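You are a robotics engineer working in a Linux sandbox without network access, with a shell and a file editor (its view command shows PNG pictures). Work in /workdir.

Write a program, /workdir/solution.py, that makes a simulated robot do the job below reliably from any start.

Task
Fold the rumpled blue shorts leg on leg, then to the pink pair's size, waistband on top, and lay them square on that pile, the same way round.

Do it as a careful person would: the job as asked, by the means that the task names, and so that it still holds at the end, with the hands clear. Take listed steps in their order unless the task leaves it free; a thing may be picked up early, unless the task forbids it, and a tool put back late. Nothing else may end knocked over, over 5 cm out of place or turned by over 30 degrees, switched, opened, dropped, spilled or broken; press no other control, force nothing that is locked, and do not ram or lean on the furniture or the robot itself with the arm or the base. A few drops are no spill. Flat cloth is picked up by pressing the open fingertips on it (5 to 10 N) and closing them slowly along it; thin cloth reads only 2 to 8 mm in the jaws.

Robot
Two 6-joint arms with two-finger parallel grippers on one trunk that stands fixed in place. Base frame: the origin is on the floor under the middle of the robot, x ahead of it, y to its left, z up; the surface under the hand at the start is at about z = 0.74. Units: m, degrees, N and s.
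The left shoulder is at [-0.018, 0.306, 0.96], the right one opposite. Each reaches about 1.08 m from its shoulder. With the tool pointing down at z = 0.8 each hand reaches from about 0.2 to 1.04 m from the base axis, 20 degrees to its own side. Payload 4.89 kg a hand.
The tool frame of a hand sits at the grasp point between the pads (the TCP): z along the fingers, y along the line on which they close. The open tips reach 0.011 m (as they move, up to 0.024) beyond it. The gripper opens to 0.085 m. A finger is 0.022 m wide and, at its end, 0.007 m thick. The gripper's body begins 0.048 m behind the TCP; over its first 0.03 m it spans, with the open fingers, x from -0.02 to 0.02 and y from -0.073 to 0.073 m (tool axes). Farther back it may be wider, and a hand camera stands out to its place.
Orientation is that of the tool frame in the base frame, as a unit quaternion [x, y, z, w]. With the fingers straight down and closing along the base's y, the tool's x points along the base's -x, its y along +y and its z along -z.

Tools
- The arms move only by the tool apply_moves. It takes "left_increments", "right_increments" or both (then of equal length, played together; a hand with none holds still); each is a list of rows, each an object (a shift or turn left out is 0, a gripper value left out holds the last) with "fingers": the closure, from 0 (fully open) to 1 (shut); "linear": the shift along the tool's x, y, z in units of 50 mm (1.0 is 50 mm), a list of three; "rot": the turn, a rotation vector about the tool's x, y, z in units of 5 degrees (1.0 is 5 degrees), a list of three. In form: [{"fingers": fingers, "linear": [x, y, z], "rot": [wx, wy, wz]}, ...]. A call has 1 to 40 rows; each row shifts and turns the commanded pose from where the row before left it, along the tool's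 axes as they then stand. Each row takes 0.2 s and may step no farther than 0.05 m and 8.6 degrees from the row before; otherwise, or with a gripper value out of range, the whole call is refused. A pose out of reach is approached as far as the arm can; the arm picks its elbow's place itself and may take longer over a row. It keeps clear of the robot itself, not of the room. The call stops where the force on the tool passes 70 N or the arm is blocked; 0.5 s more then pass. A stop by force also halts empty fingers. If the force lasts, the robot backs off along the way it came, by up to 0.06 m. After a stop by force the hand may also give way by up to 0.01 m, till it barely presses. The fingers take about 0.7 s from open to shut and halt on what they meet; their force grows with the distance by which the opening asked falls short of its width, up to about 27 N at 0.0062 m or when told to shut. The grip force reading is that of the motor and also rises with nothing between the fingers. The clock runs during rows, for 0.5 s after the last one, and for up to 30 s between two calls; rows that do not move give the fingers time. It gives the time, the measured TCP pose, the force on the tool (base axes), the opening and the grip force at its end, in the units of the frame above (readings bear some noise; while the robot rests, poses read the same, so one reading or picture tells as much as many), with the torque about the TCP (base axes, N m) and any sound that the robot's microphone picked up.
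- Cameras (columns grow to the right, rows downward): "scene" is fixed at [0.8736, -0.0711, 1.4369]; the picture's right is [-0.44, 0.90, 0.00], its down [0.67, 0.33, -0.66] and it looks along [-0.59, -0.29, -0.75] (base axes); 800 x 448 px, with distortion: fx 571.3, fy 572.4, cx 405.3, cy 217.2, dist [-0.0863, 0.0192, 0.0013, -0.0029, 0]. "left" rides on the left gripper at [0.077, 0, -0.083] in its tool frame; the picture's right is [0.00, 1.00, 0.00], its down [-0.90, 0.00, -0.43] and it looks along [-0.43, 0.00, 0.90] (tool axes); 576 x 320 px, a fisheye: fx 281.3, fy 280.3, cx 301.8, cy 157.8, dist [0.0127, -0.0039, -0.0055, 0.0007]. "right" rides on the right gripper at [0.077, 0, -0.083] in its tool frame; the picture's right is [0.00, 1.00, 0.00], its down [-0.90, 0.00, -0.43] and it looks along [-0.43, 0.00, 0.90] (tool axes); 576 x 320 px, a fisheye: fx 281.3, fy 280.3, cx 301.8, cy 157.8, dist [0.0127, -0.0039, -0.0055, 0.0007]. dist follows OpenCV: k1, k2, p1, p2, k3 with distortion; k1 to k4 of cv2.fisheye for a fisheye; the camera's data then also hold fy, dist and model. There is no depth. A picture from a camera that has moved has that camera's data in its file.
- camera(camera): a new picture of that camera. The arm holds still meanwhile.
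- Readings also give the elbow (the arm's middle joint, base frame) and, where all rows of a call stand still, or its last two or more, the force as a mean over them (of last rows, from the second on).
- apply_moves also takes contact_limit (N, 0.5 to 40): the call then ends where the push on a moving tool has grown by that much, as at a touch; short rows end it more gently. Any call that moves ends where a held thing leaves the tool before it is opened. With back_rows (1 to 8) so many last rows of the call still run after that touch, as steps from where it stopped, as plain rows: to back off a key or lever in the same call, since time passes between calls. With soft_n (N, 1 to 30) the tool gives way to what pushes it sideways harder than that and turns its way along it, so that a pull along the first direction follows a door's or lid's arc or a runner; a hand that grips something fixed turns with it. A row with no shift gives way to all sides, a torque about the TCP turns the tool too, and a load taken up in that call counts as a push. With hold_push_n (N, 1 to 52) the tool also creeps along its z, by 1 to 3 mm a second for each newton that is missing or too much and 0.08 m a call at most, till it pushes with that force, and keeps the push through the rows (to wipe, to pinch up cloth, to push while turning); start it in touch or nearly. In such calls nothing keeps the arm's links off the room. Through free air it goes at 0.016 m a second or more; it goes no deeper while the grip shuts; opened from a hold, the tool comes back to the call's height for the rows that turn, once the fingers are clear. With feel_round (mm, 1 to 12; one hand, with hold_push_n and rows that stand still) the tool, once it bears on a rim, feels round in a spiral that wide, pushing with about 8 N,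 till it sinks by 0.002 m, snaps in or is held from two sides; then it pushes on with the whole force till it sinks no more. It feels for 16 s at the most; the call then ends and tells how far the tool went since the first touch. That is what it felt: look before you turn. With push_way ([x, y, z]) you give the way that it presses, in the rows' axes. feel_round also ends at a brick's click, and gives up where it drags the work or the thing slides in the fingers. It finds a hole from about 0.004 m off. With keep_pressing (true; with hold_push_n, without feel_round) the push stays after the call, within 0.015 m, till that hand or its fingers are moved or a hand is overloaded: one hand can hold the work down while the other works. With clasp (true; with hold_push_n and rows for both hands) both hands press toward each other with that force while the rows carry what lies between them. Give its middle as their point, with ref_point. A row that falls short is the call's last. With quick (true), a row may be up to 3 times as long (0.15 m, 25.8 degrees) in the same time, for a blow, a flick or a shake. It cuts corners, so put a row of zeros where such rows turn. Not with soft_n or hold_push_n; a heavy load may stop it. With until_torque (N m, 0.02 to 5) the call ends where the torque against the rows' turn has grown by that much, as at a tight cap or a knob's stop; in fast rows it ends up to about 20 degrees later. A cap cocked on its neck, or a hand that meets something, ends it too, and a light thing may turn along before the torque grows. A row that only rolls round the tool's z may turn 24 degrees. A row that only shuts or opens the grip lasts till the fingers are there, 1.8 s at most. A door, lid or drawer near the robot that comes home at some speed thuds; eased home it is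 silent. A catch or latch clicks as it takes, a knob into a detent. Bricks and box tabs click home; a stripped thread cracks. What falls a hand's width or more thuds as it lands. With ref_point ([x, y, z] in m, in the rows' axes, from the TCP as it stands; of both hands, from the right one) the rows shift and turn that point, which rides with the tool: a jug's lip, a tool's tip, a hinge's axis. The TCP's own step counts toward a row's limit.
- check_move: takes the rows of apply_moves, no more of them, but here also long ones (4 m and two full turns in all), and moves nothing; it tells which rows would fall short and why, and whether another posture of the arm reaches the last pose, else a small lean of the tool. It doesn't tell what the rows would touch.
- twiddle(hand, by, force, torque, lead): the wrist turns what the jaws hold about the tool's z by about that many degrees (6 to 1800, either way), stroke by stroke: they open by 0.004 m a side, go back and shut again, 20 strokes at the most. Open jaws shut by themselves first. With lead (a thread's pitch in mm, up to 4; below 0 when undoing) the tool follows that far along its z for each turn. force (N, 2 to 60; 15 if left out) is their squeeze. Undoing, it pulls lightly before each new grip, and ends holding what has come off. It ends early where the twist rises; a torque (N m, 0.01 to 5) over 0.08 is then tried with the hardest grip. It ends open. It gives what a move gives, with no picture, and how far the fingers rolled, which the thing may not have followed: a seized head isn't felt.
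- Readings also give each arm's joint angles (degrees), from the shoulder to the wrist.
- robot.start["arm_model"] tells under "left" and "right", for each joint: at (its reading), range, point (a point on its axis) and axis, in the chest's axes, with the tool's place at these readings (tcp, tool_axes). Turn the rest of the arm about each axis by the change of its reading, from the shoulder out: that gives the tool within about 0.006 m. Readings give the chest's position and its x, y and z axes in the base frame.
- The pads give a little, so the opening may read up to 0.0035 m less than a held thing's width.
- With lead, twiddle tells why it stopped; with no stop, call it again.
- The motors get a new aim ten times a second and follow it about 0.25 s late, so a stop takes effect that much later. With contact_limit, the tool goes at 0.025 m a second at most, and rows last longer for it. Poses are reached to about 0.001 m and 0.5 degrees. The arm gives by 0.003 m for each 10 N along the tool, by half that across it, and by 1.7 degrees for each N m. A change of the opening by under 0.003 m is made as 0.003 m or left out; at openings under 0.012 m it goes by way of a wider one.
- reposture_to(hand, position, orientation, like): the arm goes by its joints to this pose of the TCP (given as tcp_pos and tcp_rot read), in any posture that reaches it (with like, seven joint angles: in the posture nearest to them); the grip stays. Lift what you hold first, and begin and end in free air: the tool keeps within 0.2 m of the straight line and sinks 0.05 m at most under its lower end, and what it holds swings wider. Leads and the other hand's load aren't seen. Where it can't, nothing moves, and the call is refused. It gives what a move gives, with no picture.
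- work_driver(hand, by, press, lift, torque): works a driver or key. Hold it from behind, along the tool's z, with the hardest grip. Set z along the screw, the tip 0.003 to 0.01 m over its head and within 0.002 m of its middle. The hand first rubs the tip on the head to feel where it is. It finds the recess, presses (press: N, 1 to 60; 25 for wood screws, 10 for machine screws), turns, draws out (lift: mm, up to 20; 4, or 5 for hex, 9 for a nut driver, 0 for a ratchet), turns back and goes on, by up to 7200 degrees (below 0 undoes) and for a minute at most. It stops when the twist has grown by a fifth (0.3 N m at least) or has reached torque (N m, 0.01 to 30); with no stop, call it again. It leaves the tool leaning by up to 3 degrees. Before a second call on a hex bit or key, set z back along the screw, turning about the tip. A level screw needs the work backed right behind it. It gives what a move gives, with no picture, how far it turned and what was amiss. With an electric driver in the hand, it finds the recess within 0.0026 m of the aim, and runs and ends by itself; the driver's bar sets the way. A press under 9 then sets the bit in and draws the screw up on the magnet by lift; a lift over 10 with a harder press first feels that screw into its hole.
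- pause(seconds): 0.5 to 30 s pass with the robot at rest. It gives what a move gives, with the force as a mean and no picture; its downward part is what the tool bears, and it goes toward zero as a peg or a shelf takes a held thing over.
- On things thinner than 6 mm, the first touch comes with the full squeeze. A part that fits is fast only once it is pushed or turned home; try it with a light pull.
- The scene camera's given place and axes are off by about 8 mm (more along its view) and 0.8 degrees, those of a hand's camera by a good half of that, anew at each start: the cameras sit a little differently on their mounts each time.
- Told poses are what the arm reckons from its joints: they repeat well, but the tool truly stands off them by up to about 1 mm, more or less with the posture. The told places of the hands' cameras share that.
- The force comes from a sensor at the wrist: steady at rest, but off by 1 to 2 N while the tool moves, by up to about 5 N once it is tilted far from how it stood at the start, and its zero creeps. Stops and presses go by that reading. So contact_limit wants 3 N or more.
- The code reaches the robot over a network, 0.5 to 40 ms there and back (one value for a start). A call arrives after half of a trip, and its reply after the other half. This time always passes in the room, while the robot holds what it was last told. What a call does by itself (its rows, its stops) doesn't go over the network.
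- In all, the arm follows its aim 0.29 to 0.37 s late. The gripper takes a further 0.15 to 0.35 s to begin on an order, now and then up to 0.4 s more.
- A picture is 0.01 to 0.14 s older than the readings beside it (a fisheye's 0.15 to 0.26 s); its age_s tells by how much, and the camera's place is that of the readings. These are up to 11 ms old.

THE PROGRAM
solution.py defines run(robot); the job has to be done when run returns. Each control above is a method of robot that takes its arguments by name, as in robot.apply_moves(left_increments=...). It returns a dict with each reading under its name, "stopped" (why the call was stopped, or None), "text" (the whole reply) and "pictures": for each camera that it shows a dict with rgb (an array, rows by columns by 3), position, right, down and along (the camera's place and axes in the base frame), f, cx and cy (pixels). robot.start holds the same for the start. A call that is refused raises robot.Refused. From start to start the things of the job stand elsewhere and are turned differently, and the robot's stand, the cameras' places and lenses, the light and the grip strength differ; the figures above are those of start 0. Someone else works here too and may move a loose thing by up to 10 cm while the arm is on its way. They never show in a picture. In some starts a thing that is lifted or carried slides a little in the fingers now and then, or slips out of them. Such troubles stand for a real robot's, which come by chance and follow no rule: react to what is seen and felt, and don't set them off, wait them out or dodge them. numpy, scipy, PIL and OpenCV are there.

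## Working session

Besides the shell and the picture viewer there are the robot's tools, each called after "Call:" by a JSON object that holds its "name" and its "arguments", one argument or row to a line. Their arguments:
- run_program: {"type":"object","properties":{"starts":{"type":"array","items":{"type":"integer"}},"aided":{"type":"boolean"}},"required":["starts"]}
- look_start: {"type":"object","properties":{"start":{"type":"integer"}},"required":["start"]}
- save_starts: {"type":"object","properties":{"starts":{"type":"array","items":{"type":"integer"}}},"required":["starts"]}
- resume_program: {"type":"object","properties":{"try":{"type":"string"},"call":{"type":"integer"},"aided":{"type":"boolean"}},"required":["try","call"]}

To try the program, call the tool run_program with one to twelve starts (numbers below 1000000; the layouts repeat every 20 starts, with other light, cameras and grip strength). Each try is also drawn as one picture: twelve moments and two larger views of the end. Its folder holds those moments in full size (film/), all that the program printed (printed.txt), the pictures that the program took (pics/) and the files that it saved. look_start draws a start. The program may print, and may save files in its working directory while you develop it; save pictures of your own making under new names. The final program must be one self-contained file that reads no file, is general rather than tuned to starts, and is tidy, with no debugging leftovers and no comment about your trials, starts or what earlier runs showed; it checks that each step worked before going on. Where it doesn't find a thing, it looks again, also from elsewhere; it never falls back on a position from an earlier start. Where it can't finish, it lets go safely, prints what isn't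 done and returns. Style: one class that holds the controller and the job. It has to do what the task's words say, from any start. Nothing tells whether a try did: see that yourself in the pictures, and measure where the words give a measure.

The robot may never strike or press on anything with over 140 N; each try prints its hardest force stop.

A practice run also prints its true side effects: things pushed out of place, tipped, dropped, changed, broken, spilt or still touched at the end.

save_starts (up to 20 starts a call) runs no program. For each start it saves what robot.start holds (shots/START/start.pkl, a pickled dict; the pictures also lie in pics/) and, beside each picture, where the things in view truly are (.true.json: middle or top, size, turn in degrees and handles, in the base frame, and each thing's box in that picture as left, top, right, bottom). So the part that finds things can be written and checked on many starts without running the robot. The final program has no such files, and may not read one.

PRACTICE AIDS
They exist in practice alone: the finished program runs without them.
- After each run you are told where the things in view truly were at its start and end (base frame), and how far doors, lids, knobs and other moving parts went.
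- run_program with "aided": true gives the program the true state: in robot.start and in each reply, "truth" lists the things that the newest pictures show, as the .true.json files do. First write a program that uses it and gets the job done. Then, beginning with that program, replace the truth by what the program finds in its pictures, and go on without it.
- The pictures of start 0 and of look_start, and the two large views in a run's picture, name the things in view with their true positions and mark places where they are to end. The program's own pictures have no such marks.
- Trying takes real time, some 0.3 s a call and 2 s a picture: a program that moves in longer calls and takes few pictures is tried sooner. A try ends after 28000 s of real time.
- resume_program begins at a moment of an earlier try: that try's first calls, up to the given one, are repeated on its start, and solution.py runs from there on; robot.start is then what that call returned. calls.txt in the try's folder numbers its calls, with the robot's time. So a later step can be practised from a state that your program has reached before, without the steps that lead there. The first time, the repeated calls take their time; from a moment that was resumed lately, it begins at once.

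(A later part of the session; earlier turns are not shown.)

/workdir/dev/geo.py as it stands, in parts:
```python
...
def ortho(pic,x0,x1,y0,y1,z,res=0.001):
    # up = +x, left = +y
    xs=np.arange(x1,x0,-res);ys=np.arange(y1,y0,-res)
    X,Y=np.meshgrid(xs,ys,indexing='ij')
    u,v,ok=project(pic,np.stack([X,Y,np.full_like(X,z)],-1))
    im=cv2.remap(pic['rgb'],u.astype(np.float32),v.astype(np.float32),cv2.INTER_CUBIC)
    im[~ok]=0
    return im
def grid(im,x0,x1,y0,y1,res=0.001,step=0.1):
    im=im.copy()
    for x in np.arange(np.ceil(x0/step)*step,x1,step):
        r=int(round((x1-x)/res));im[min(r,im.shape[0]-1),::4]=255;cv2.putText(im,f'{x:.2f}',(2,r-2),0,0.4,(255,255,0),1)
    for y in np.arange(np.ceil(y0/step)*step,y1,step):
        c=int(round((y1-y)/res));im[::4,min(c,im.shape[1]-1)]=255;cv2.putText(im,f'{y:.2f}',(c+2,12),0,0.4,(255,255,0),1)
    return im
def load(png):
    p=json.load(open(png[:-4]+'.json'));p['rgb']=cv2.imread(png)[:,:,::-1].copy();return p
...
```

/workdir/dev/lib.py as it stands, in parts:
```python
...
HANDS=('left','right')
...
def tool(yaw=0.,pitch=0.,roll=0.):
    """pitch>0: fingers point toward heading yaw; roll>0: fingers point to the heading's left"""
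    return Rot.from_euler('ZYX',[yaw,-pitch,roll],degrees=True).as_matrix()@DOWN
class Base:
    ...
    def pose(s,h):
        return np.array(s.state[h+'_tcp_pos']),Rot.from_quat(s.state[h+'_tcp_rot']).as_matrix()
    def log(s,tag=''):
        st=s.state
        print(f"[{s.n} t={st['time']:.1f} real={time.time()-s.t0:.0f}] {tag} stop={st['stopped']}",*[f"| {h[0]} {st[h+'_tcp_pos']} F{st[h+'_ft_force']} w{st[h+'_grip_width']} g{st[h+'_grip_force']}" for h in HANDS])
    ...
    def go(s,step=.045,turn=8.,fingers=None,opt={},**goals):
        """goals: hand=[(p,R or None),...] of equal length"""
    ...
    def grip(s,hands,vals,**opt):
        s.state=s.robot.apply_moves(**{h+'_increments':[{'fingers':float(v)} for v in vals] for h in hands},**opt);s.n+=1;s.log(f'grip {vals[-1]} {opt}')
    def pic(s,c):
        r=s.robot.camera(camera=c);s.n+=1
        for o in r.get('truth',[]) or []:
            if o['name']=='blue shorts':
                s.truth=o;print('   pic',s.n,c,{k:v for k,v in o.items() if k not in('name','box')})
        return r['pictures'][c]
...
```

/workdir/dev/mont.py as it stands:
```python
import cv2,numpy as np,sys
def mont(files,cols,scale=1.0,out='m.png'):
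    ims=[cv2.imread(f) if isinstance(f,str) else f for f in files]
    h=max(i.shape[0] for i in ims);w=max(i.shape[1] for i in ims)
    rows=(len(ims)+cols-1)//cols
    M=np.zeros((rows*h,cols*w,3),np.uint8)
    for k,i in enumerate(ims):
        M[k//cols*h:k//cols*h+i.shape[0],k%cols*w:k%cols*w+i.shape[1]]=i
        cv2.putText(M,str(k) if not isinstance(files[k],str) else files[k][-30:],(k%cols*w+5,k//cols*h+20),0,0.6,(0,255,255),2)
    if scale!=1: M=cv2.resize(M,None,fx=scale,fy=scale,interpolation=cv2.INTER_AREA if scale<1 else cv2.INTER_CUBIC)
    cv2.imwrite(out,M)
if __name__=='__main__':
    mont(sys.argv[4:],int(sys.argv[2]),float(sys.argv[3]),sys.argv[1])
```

View /workdir/dev/m1.png

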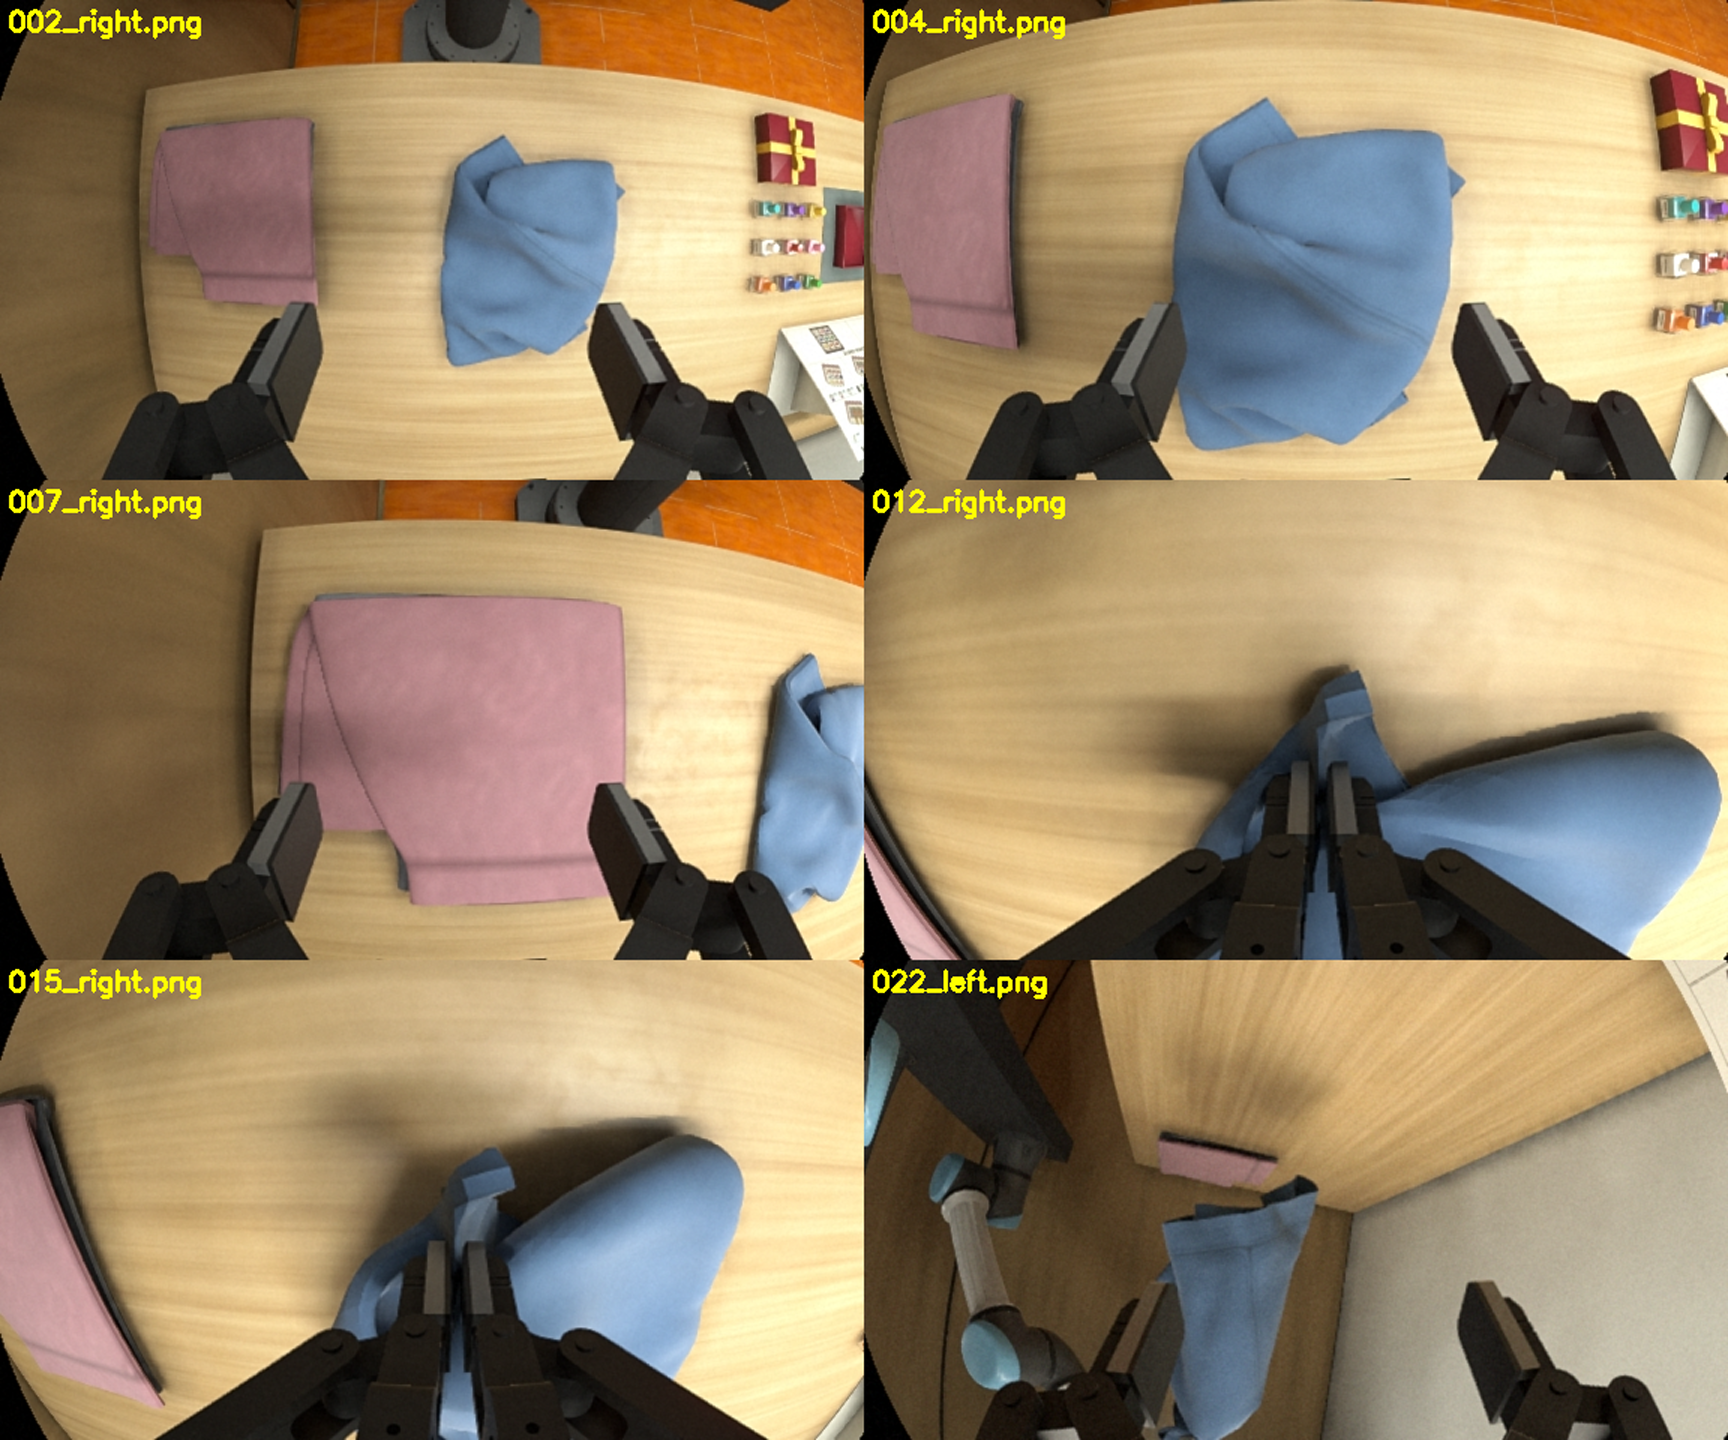

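```bash
cd /workdir; grep "^\[8" runs/002_start9/printed.txt | cut -c200-; which gcc g++ cc clang; cat >> dev/lib.py <<'E'
def links(h,p,R):
    side=1 if h=='left' else -1
    base=np.array([.06,.42*side,.96]);a=R[:,2];w=np.asarray(p)-.242*a;d=w-base
    r=np.hypot(d[0],d[1]);az=np.arctan2(d[1],d[0])+side*np.arcsin(min(.134/r,1))
    e=np.array([np.cos(az),np.sin(az),0]);l=np.array([-e[1],e[0],0]);n=-side*l
    u=np.cross(a,l);u/=np.linalg.norm(u)
    w2=w-.1*u;w1=w2-.127*n
    return np.hypot((w1-base)@e,w1[2]-.96),w1,w2,w
def blue(st): return [o for o in st['truth'] if o['name']=='blue shorts'][0]
def az(h,p): return np.degrees(np.arctan2(p[1]-(.42 if h=='left' else -.42),p[0]-.06))
def lean(h,p,R,deg):
    a=np.radians(az(h,p));return Rot.from_rotvec(np.radians(deg)*np.array([np.sin(a),-np.cos(a),0])).as_matrix()@R
def fit(h,p,R,lim=.79):
    for d in range(0,91,5):
        Q=lean(h,p,R,d)
        if links(h,p,Q)[0]<lim: break
    return (np.array(p,float),Q)
def wrap(a,period=360): return (a+period/2)%period-period/2
def unit(v): return np.asarray(v)/np.linalg.norm(v)
def ang(v): return np.degrees(np.arctan2(v[1],v[0]))
class Exp(Base):
    def pinch2(s,spots,width=.045,force=7,z=.74,top=.05):
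        f=1-width/.085
        s.go(fingers={h:f for h in spots},**{h:[([*xy,z+.13],R),([*xy,z+top],R)] for h,(xy,R) in spots.items()})
        vals=[f]*6+list(np.linspace(f,1,8))+[1]*3
        for h in spots:
            R=s.pose(h)[1]
            s.go(step=.005,opt=dict(contact_limit=4),**{h:[([*spots[h][0],z+.005],spots[h][1])]})
        vals=[f]*2+list(np.linspace(f,1,8))+[1]*3
        s.state=s.robot.apply_moves(**{h+'_increments':[{'fingers':float(v),'linear':[.002*(-1)**k,0,0]} for k,v in enumerate(vals)] for h in spots},hold_push_n=force);s.n+=1;s.log('pinch')
    def park(s,h): return (np.array([.42,.42 if h=='left' else -.22,1.12]),tool())
    def survey(s,c):
        h='right' if c[1]<0 else 'left';o='left' if h=='right' else 'right'
        p=np.array([c[0]-.08,c[1],1.17])
        for pitch in (-20,-15,-10,-5,0,5,10):
            if links(h,p,tool(0,pitch))[0]<.8: break
            p[0]-=.03
        s.go(fingers={h:0},opt=dict(quick=True),step=.09,turn=16,**{h:[(p,tool(0,pitch))],o:[s.park(o)]})
        return s.pic(h)
E
cat > dev/e2.py <<'E'
PILES={(0.5545,-0.0814):(.522,-.766),(0.5186,0.2129):(.722,-.466),(0.5667,0.3462):(.422,-.366),(0.6615,0.2617):(.572,-.416)}
def run(robot):
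    s=Exp(robot)
    t=blue(robot.start);px,py=PILES[tuple(robot.start['left_tcp_pos'][:2])]
    x0=px-.21;yc=py+.51
    c=np.array(t['centre'][:2]);oc=np.array(t['own_corners'])[:,:2]
    d=oc[3]-oc[2];a=np.arctan2(d[1],d[0])-np.arctan2(.066,.168)
    M=np.array([[np.cos(a),-np.sin(a)],[np.sin(a),np.cos(a)]])
    g=c+M@np.array([.60-.738-.005,-.02-.003])
    h='right' if yc<0 else 'left';o='left' if h=='right' else 'right'
    s.go(opt=dict(quick=True),step=.09,turn=16,**{o:[s.park(o)],h:[([*g,.95],tool())]})
    s.pinch2({h:(g,tool(np.degrees(a)+20))},width=.035);s.pic(h)
    R=tool(0)
    xf=min(x0+.5,.98)
    s.go(**{h:[([*g,.9],R),fit(h,[x0+.3,yc,1.25],R),fit(h,[xf,yc,1.32],R)]});s.pic('scene')
    s.go(step=.04,**{h:[fit(h,[xf,yc,1.26],R),fit(h,[xf-.15,yc,1.02],R),fit(h,[x0+.14,yc,.85],R),([x0+.06,yc,.79],R)]})
    s.grip([h],[.3]);s.go(**{h:[([x0+.04,yc,.95],R)]})
    s.survey([x0+.3,yc])
    oc=np.array(s.truth['own_corners'])[:,:2];c=np.array(s.truth['centre'][:2])
    W=sorted([oc[2],oc[3]],key=lambda p:-p[1])
    print('W',W)
    if np.linalg.norm(W[0]-W[1])<.2: return
    spots={}
    for h,w,v in zip(HANDS,W,W[::-1]):
        e=unit(v-w);n=np.array([-e[1],e[0]]);n*=np.sign(n@(c-w))
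        p=w+e*.02+n*.012
        spots[h]=(p,fit(h,[*p,.8],tool(wrap(ang(e),180)))[1])
    print(spots)
E
cat dev/lib.py dev/e2.py > solution.py
```

```text
ool got | l [0.4503, 0.5001, 1.1497] F[0.3, -0.3, 0.2] w0.0853 g0.1 | r [0.5041, -0.0081, 0.7659] F[0.3, -1.2, 1.6] w0.0504 g0.0
which: no gcc in (/usr/local/sbin:/usr/local/bin:/usr/sbin:/usr/bin:/sbin:/bin)
which: no g++ in (/usr/local/sbin:/usr/local/bin:/usr/sbin:/usr/bin:/sbin:/bin)
which: no cc in (/usr/local/sbin:/usr/local/bin:/usr/sbin:/usr/bin:/sbin:/bin)
which: no clang in (/usr/local/sbin:/usr/local/bin:/usr/sbin:/usr/bin:/sbin:/bin)
```

Call:
{"name": "run_program", "arguments": {
  "starts": [0,18,6,9],
  "aided": true
}}

```text
start 0: the program ran to its end; ended at 29 s after 12 calls; force stops 0; side effects: none; picture: runs/003_start0/film.png
truly, at the start (base frame, m): blue shorts middle [0.58, -0.301, 0.762], its own corners (two of the hem, then the upper outer ends) [[0.577, -0.32, 0.741], [0.613, -0.212, 0.741], [0.501, -0.314, 0.778], [0.668, -0.246, 0.741]], the middle of its top edge [0.614, -0.246, 0.741], 28% lying open; white miniature middle [0.569, 0.107, 0.768], turned -84.0 degrees; teal miniature middle [0.505, 0.107, 0.768], turned -86.0 degrees; orange miniature middle [0.633, 0.107, 0.768], turned -95.0 degrees; folded pink shorts middle [0.522, -0.766, 0.764], turned -89.0 degrees; red miniature middle [0.569, 0.171, 0.768], turned -89.0 degrees; purple miniature middle [0.505, 0.171, 0.768], turned -91.0 degrees; folded grey shorts middle [0.504, -0.781, 0.748], turned -91.0 degrees; blue miniature middle [0.633, 0.171, 0.768], turned -87.0 degrees; ribboned lid middle [0.402, 0.17, 0.769], turned 0.0 degrees; pink miniature middle [0.569, 0.235, 0.768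], turned -94.0 degrees; yellow miniature middle [0.505, 0.235, 0.768], turned -96.0 degrees; green miniature middle [0.633, 0.235, 0.768], turned -92.0 degrees
truly, at the end (base frame, m): blue shorts middle [0.646, -0.263, 0.76], its own corners (two of the hem, then the upper outer ends) [[0.525, -0.137, 0.741], [0.866, -0.209, 0.749], [0.779, -0.319, 0.742], [0.729, -0.166, 0.748]], the middle of its top edge [0.737, -0.332, 0.754], 35% lying open; yellow miniature middle [0.505, 0.235, 0.768], turned -96.0 degrees; ribboned lid middle [0.402, 0.17, 0.769], turned 0.0 degrees; pink miniature middle [0.569, 0.235, 0.768], turned -94.0 degrees; purple miniature middle [0.505, 0.171, 0.768], turned -91.0 degrees
.2, -0.5, -0.5] w0.0853 g0.1
[2 t=3.6 real=2]  stop=None | l [0.4192, 0.42, 1.1206] F[-0.2, -0.3, -0.3] w0.0853 g0.1 | r [0.4375, -0.3263, 0.7901] F[-0.4, -0.1, 0.5] w0.0356 g0.0
[3 t=5.7 real=7] {'contact_limit': 4} stop=stopped in row 8 (right hand): the force on the tool changed by as much as was asked; the commanded pose now lies on the row's line, as far along as the tool got | l [0.4193, 0.4199, 1.1206] F[0.0, -0.1, 0.4] w0.0853 g0.1 | r [0.4384, -0.326, 0.7651] F[-0.1, 0.2, 1.7] w0.0356 g0.2
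[4 t=15.1 real=43] pinch stop=None | l [0.4193, 0.42, 1.1205] F[0.3, -0.4, -0.1] w0.0853 g0.0 | r [0.4384, -0.3262, 0.7662] F[-0.2, 0.6, 5.8] w0.004 g6.6
   pic 5 right {'centre': [0.578, -0.3, 0.762], 'corners': [[0.721, -0.25, 0.749], [0.512, -0.154, 0.754], [0.427, -0.353, 0.742], [0.736, -0.437, 0.747]], 'top_z': 0.817, 'own_corners': [[0.576, -0.32, 0.741], [0.613, -0.212, 0.741], [0.5, -0.313, 0.778], [0.668, -0.246, 0.741]], 'lies_open': 0.28, 'neck': [0.614, -0.246, 0.741]}
[6 t=19.2 real=62]  stop=None | l [0.4193, 0.42, 1.1206] F[-0.3, 0.1, -0.4] w0.0853 g0.2 | r [0.813, -0.2557, 1.3167] F[0.1, -0.5, -1.1] w0.0032 g3.3
   pic 7 scene {'centre': [0.868, -0.259, 0.986], 'corners': [[0.998, -0.273, 0.809], [0.899, -0.154, 0.912], [0.782, -0.29, 0.855], [0.841, -0.369, 0.846]], 'top_z': 1.312, 'own_corners': [[0.977, -0.232, 1.154], [0.99, -0.262, 0.788], [0.921, -0.307, 0.779], [0.902, -0.202, 0.842]], 'lies_open': 0.12, 'neck': [0.8, -0.311, 0.84]}
[8 t=23.9 real=82]  stop=None | l [0.4193, 0.4199, 1.1205] F[0.1, 0.1, 0.0] w0.0853 g0.1 | r [0.3738, -0.2556, 0.7876] F[-0.1, -0.1, -0.4] w0.0032 g3.3
[9 t=25.5 real=87] grip 0.3 {} stop=None | l [0.4194, 0.4199, 1.1205] F[-0.1, 0.1, -0.2] w0.0853 g0.0 | r [0.3737, -0.2555, 0.7875] F[-0.3, 0.1, -0.3] w0.059 g0.0
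[10 t=26.9 real=90]  stop=None | l [0.4195, 0.4199, 1.1205] F[0.0, -0.3, 0.1] w0.0853 g0.0 | r [0.3526, -0.2559, 0.9497] F[0.1, -0.2, -0.2] w0.059 g0.1
[11 t=28.5 real=90] {'quick': True} stop=None | l [0.4196, 0.42, 1.1204] F[0.0, -0.1, -0.2] w0.0853 g0.0 | r [0.5339, -0.2562, 1.1686] F[-0.4, 0.2, -0.3] w0.0853 g0.1
   pic 12 right {'centre': [0.646, -0.263, 0.76], 'corners': [[0.869, -0.212, 0.762], [0.514, -0.123, 0.753], [0.351, -0.25, 0.746], [0.789, -0.392, 0.751]], 'top_z': 0.799, 'own_corners': [[0.525, -0.137, 0.741], [0.866, -0.209, 0.749], [0.779, -0.319, 0.742], [0.729, -0.166, 0.748]], 'lies_open': 0.35, 'neck': [0.737, -0.332, 0.754]}
W [array([ 0.729, -0.166]), array([ 0.779, -0.319])]

start 18: the program ran to its end; ended at 28 s after 12 calls; force stops 0; side effects: none; picture: runs/003_start18/film.png
truly, at the start (base frame, m): blue shorts middle [0.738, 0.023, 0.762], its own corners (two of the hem, then the upper outer ends) [[0.735, 0.004, 0.741], [0.773, 0.111, 0.741], [0.659, 0.011, 0.778], [0.827, 0.077, 0.741]], the middle of its top edge [0.773, 0.077, 0.741], 28% lying open; folded pink shorts middle [0.722, -0.466, 0.764], turned -89.0 degrees; folded grey shorts middle [0.704, -0.481, 0.748], turned -91.0 degrees; ribboned lid middle [0.602, 0.47, 0.769], turned 0.0 degrees; teal miniature middle [0.705, 0.407, 0.768], turned -86.0 degrees
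truly, at the end (base frame, m): blue shorts middle [0.839, 0.035, 0.758], its own corners (two of the hem, then the upper outer ends) [[0.694, 0.139, 0.741], [1.07, 0.081, 0.752], [0.973, -0.008, 0.741], [0.918, 0.123, 0.745]], the middle of its top edge [0.931, -0.03, 0.758], 34% lying open
 1.12] F[0.2, -0.1, -0.1] w0.0853 g0.0
[2 t=3.1 real=2]  stop=None | l [0.5954, -0.0005, 0.7901] F[0.0, -0.5, 0.5] w0.0347 g0.0 | r [0.4198, -0.2202, 1.1199] F[0.6, -0.1, 0.1] w0.0853 g0.1
[3 t=5.2 real=6] {'contact_limit': 4} stop=stopped in row 8 (left hand): the force on the tool changed by as much as was asked; the commanded pose now lies on the row's line, as far along as the tool got | l [0.5959, -0.0004, 0.7654] F[-0.1, 0.4, 2.1] w0.0347 g0.5 | r [0.4198, -0.2202, 1.1199] F[0.2, -0.1, 0.2] w0.0853 g0.0
[4 t=13.7 real=38] pinch stop=None | l [0.5962, -0.0008, 0.7661] F[1.3, 0.0, 7.7] w0.0041 g7.6 | r [0.4196, -0.2202, 1.12] F[0.4, -0.1, 0.2] w0.0853 g0.1
   pic 5 left {'centre': [0.737, 0.024, 0.762], 'corners': [[0.88, 0.071, 0.748], [0.673, 0.171, 0.754], [0.58, -0.017, 0.741], [0.892, -0.116, 0.747]], 'top_z': 0.817, 'own_corners': [[0.734, 0.004, 0.741], [0.773, 0.111, 0.741], [0.658, 0.012, 0.778], [0.827, 0.077, 0.741]], 'lies_open': 0.27, 'neck': [0.773, 0.077, 0.741]}
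[6 t=18.5 real=60]  stop=None | l [0.9825, 0.0449, 1.3145] F[1.7, -0.7, -2.2] w0.0031 g4.3 | r [0.4199, -0.2202, 1.1199] F[0.3, 0.1, -0.2] w0.0853 g0.0
   pic 7 scene {'centre': [1.031, 0.037, 1.004], 'corners': [[1.133, -0.033, 0.807], [1.094, 0.128, 0.936], [0.94, 0.057, 0.865], [0.965, -0.058, 0.866]], 'top_z': 1.332, 'own_corners': [[1.05, 0.119, 1.112], [1.129, -0.024, 0.798], [1.06, -0.022, 0.793], [1.067, 0.095, 0.863]], 'lies_open': 0.12, 'neck': [0.951, 0.024, 0.861]}
[8 t=23.2 real=79]  stop=None | l [0.5743, 0.0413, 0.7878] F[1.2, -0.4, -0.7] w0.0024 g43.3 | r [0.4198, -0.2202, 1.1199] F[-0.2, -0.1, -0.4] w0.0853 g0.1
[9 t=24.9 real=85] grip 0.3 {} stop=None | l [0.5742, 0.0413, 0.7877] F[0.3, -0.4, -0.6] w0.0595 g0.1 | r [0.4198, -0.2202, 1.1199] F[-0.5, 0.1, 0.0] w0.0853 g0.0
[10 t=26.4 real=90]  stop=None | l [0.5529, 0.0448, 0.9498] F[0.0, 0.5, -0.5] w0.0595 g0.1 | r [0.4197, -0.2201, 1.1199] F[-0.2, -0.1, 0.0] w0.0853 g0.1
[11 t=27.8 real=91] {'quick': True} stop=None | l [0.6725, 0.0433, 1.1701] F[-0.2, -0.3, -1.1] w0.0853 g0.1 | r [0.4198, -0.2202, 1.1199] F[-0.3, -0.3, -0.2] w0.0853 g0.2
   pic 12 left {'centre': [0.839, 0.035, 0.758], 'corners': [[1.07, 0.081, 0.752], [0.656, 0.174, 0.752], [0.548, 0.048, 0.77], [0.977, -0.099, 0.751]], 'top_z': 0.795, 'own_corners': [[0.694, 0.139, 0.741], [1.07, 0.081, 0.752], [0.973, -0.008, 0.741], [0.918, 0.123, 0.745]], 'lies_open': 0.34, 'neck': [0.931, -0.03, 0.758]}
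W [array([0.918, 0.123]), array([ 0.973, -0.008])]

start 6: the program ran to its end; ended at 32 s after 12 calls; force stops 0; side effects: none; picture: runs/003_start6/film.png
truly, at the start (base frame, m): blue shorts middle [0.515, 0.039, 0.762], its own corners (two of the hem, then the upper outer ends) [[0.511, 0.02, 0.741], [0.554, 0.125, 0.741], [0.436, 0.031, 0.778], [0.606, 0.088, 0.741]], the middle of its top edge [0.552, 0.091, 0.741], 28% lying open; orange miniature middle [0.533, 0.507, 0.768], turned -95.0 degrees; white miniature middle [0.469, 0.507, 0.768], turned -84.0 degrees; blue miniature middle [0.533, 0.571, 0.768], turned -87.0 degrees; teal miniature middle [0.405, 0.507, 0.768], turned -86.0 degrees; red miniature middle [0.469, 0.571, 0.768], turned -89.0 degrees; folded pink shorts middle [0.422, -0.366, 0.764], turned -89.0 degrees; purple miniature middle [0.405, 0.571, 0.768], turned -91.0 degrees; green miniature middle [0.533, 0.635, 0.768], turned -92.0 degrees; folded grey shorts middle [0.404, -0.381, 0.748], turned -91.0 degrees; pink miniature middle [0.469, 0.635, 0.768], turned -94.0 degrees
truly, at the end (base frame, m): blue shorts middle [0.552, 0.159, 0.764], its own corners (two of the hem, then the upper outer ends) [[0.439, 0.144, 0.741], [0.703, 0.187, 0.742], [0.684, 0.12, 0.741], [0.608, 0.222, 0.741]], the middle of its top edge [0.614, 0.077, 0.748], 27% lying open; folded pink shorts middle [0.422, -0.366, 0.764], turned -89.0 degrees; folded grey shorts middle [0.404, -0.381, 0.748], turned -91.0 degrees
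.1 | r [0.4205, -0.2192, 1.1201] F[-0.2, 0.1, -0.5] w0.0851 g0.1
[2 t=5.3 real=3]  stop=None | l [0.3696, 0.0231, 0.7902] F[-0.7, 0.1, -0.6] w0.0348 g0.1 | r [0.4205, -0.2193, 1.12] F[0.0, 0.1, -0.4] w0.0851 g0.1
[3 t=7.4 real=8] {'contact_limit': 4} stop=stopped in row 8 (left hand): the force on the tool changed by as much as was asked; the commanded pose now lies on the row's line, as far along as the tool got | l [0.3711, 0.0225, 0.7659] F[-0.5, -0.7, 2.5] w0.0348 g0.1 | r [0.4205, -0.2194, 1.12] F[0.1, -0.2, -0.4] w0.0851 g0.1
[4 t=16.9 real=44] pinch stop=None | l [0.3715, 0.0221, 0.7668] F[0.9, -0.7, 7.3] w0.0061 g9.4 | r [0.4204, -0.2193, 1.1201] F[-0.4, 0.3, -0.3] w0.0851 g0.0
   pic 5 left {'centre': [0.514, 0.04, 0.762], 'corners': [[0.659, 0.08, 0.748], [0.457, 0.19, 0.754], [0.348, 0.022, 0.744], [0.662, -0.107, 0.747]], 'top_z': 0.817, 'own_corners': [[0.51, 0.02, 0.741], [0.554, 0.125, 0.741], [0.435, 0.032, 0.778], [0.606, 0.088, 0.741]], 'lies_open': 0.28, 'neck': [0.552, 0.091, 0.741]}
[6 t=21.1 real=63]  stop=None | l [0.711, 0.1429, 1.3179] F[-0.1, 0.1, -3.1] w0.0025 g35.0 | r [0.4206, -0.2194, 1.12] F[-0.1, 0.0, 0.0] w0.0851 g0.1
   pic 7 scene {'centre': [0.758, 0.142, 0.978], 'corners': [[0.89, 0.106, 0.805], [0.756, 0.262, 0.905], [0.676, 0.116, 0.84], [0.73, 0.023, 0.848]], 'top_z': 1.305, 'own_corners': [[0.695, 0.165, 1.071], [0.881, 0.114, 0.784], [0.832, 0.104, 0.777], [0.767, 0.216, 0.831]], 'lies_open': 0.12, 'neck': [0.699, 0.092, 0.838]}
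[8 t=25.8 real=82]  stop=None | l [0.2727, 0.1453, 0.7901] F[-0.1, 0.4, -0.3] w0.0025 g34.8 | r [0.4205, -0.2193, 1.12] F[-0.5, -0.2, 0.0] w0.0851 g0.0
[9 t=27.5 real=87] grip 0.3 {} stop=None | l [0.2725, 0.1453, 0.79] F[-0.4, 0.2, -0.1] w0.06 g0.1 | r [0.4205, -0.2193, 1.12] F[-0.1, 0.3, 0.0] w0.0851 g0.1
[10 t=29.0 real=92]  stop=None | l [0.2521, 0.1444, 0.9497] F[-0.1, 0.0, -0.1] w0.06 g0.1 | r [0.4204, -0.2192, 1.12] F[-0.4, -0.3, -0.7] w0.0851 g0.1
[11 t=31.6 real=94] {'quick': True} stop=None | l [0.4318, 0.1431, 1.1706] F[-1.4, -0.4, -0.2] w0.0847 g0.1 | r [0.4195, -0.2208, 1.1201] F[-0.2, 0.1, 0.3] w0.0851 g0.0
   pic 12 left {'centre': [0.552, 0.159, 0.764], 'corners': [[0.744, 0.193, 0.747], [0.335, 0.225, 0.742], [0.256, 0.141, 0.761], [0.683, 0.032, 0.75]], 'top_z': 0.811, 'own_corners': [[0.439, 0.144, 0.741], [0.703, 0.187, 0.742], [0.684, 0.12, 0.741], [0.608, 0.222, 0.741]], 'lies_open': 0.27, 'neck': [0.614, 0.077, 0.748]}
W [array([0.608, 0.222]), array([0.684, 0.12 ])]

start 9: the program ran to its end; ended at 30 s after 12 calls; force stops 0; side effects: none; picture: runs/003_start9/film.png
truly, at the start (base frame, m): blue shorts middle [0.622, 0.051, 0.762], its own corners (two of the hem, then the upper outer ends) [[0.622, 0.031, 0.741], [0.645, 0.142, 0.741], [0.546, 0.028, 0.778], [0.703, 0.115, 0.741]], the middle of its top edge [0.649, 0.108, 0.741], 28% lying open; folded pink shorts middle [0.572, -0.416, 0.764], turned -89.0 degrees; orange miniature middle [0.683, 0.457, 0.768], turned -95.0 degrees; folded grey shorts middle [0.554, -0.431, 0.748], turned -91.0 degrees; white miniature middle [0.619, 0.457, 0.768], turned -84.0 degrees; teal miniature middle [0.555, 0.457, 0.768], turned -86.0 degrees; blue miniature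 middle [0.683, 0.521, 0.768], turned -87.0 degrees; red miniature middle [0.619, 0.521, 0.768], turned -89.0 degrees; purple miniature middle [0.555, 0.521, 0.768], turned -91.0 degrees; green miniature middle [0.683, 0.585, 0.768], turned -92.0 degrees; ribboned lid middle [0.452, 0.52, 0.769], turned 0.0 degrees; pink miniature middle [0.619, 0.585, 0.768], turned -94.0 degrees; yellow miniature middle [0.555, 0.585, 0.768], turned -96.0 degrees
truly, at the end (base frame, m): blue shorts middle [0.707, 0.096, 0.76], its own corners (two of the hem, then the upper outer ends) [[0.591, 0.204, 0.749], [0.924, 0.123, 0.749], [0.834, 0.039, 0.741], [0.813, 0.168, 0.742]], the middle of its top edge [0.767, 0.017, 0.747], 31% lying open; folded pink shorts middle [0.572, -0.416, 0.764], turned -89.0 degrees; folded grey shorts middle [0.554, -0.431, 0.748], turned -91.0 degrees
4194, -0.22, 1.1196] F[0.5, -1.1, -0.7] w0.0853 g0.1
[2 t=5.3 real=2]  stop=None | l [0.4832, 0.0086, 0.7895] F[0.0, 0.3, 0.0] w0.0349 g0.1 | r [0.4193, -0.2201, 1.1196] F[0.4, -1.0, -1.0] w0.0853 g0.1
[3 t=7.3 real=8] {'contact_limit': 4} stop=stopped in row 8 (left hand): the force on the tool changed by as much as was asked; the commanded pose now lies on the row's line, as far along as the tool got | l [0.4837, 0.0093, 0.7655] F[0.1, 0.1, 1.6] w0.0349 g0.0 | r [0.4194, -0.2201, 1.1196] F[0.5, -1.1, -1.0] w0.0853 g0.1
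[4 t=16.1 real=42] pinch stop=None | l [0.4837, 0.0088, 0.7664] F[0.0, -0.6, 7.4] w0.0043 g5.9 | r [0.4192, -0.2201, 1.1196] F[0.3, -0.9, -0.8] w0.0853 g0.0
   pic 5 left {'centre': [0.621, 0.051, 0.762], 'corners': [[0.757, 0.117, 0.748], [0.538, 0.189, 0.754], [0.475, -0.02, 0.742], [0.793, -0.067, 0.747]], 'top_z': 0.817, 'own_corners': [[0.62, 0.031, 0.741], [0.645, 0.142, 0.741], [0.544, 0.029, 0.779], [0.703, 0.115, 0.741]], 'lies_open': 0.28, 'neck': [0.649, 0.108, 0.741]}
[6 t=20.4 real=62]  stop=None | l [0.8617, 0.0944, 1.3164] F[0.7, -1.3, -3.3] w0.0032 g3.3 | r [0.4195, -0.22, 1.1195] F[1.1, -1.6, -0.8] w0.0853 g0.1
   pic 7 scene {'centre': [0.917, 0.083, 0.985], 'corners': [[1.039, 0.03, 0.794], [0.948, 0.196, 0.924], [0.831, 0.077, 0.841], [0.859, -0.024, 0.848]], 'top_z': 1.312, 'own_corners': [[1.01, 0.064, 1.14], [1.034, 0.042, 0.787], [0.973, 0.034, 0.779], [0.955, 0.143, 0.841]], 'lies_open': 0.12, 'neck': [0.847, 0.049, 0.839]}
[8 t=25.1 real=82]  stop=None | l [0.4276, 0.0915, 0.7864] F[1.0, -0.4, 0.5] w0.0032 g3.0 | r [0.4193, -0.2201, 1.1195] F[-0.5, -1.2, 0.0] w0.0853 g0.0
[9 t=26.8 real=88] grip 0.3 {} stop=None | l [0.4274, 0.0915, 0.7863] F[0.2, 0.1, 0.0] w0.0601 g0.0 | r [0.4193, -0.2201, 1.1196] F[0.0, -1.2, -0.1] w0.0853 g0.0
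[10 t=28.4 real=90]  stop=None | l [0.4028, 0.0933, 0.9499] F[0.3, 0.1, -0.1] w0.0601 g0.0 | r [0.4194, -0.2199, 1.1195] F[0.0, -1.0, 0.5] w0.0853 g0.1
[11 t=29.9 real=91] {'quick': True} stop=None | l [0.5811, 0.0931, 1.1704] F[-0.1, -0.6, 0.9] w0.0853 g0.1 | r [0.4196, -0.2202, 1.1195] F[0.7, -1.7, -0.5] w0.0853 g0.0
   pic 12 left {'centre': [0.707, 0.096, 0.76], 'corners': [[0.927, 0.12, 0.763], [0.472, 0.165, 0.742], [0.403, 0.095, 0.765], [0.835, -0.032, 0.745]], 'top_z': 0.8, 'own_corners': [[0.591, 0.204, 0.749], [0.924, 0.123, 0.749], [0.834, 0.039, 0.741], [0.813, 0.168, 0.742]], 'lies_open': 0.31, 'neck': [0.767, 0.017, 0.747]}
W [array([0.813, 0.168]), array([0.834, 0.039])]
```

```bash
cd /workdir; cat > dev/last.py <<'E'
import sys,glob,json
sys.path.insert(0,'/workdir/dev')
from geo import *
from mont import mont
PIL={}
for i in range(20):
    for c in ('scene','left','right'):
        for o in json.load(open(f'/workdir/shots/{i}/pics/000_{c}.true.json'))['things']:
            if o['name']=='folded pink shorts': PIL[i]=o['centre'][:2]
def top(f,res=.0015,z=.75,y0=.1,y1=.9):
    st=int(f.split('start')[1].split('/')[0].split('_')[0])%20;px,py=PIL[st]
    b=(px-.25,px+.45,py+y0,py+y1);p=load(f)
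    im=ortho(p,*b,z,res);im=np.clip(im*(170/np.percentile(im[...,1],80)),0,255).astype(np.uint8)
    im=grid(im,*b,res)[:,:,::-1].copy();cv2.putText(im,f.split('runs/')[1].replace('pics/',''),(40,im.shape[0]-6),0,.5,(0,0,255),2);return im
if __name__=='__main__':
    fs=[]
    for a in sys.argv[2:]:
        fs.append(a if a.endswith('png') else sorted(glob.glob(a+'/pics/*t.png'))[-1])
    mont([top(f) for f in fs],int(sys.argv[1]),1,'/workdir/dev/m1.png')
E
python3 dev/last.py 2 runs/003*
```

```text
(no output)
```

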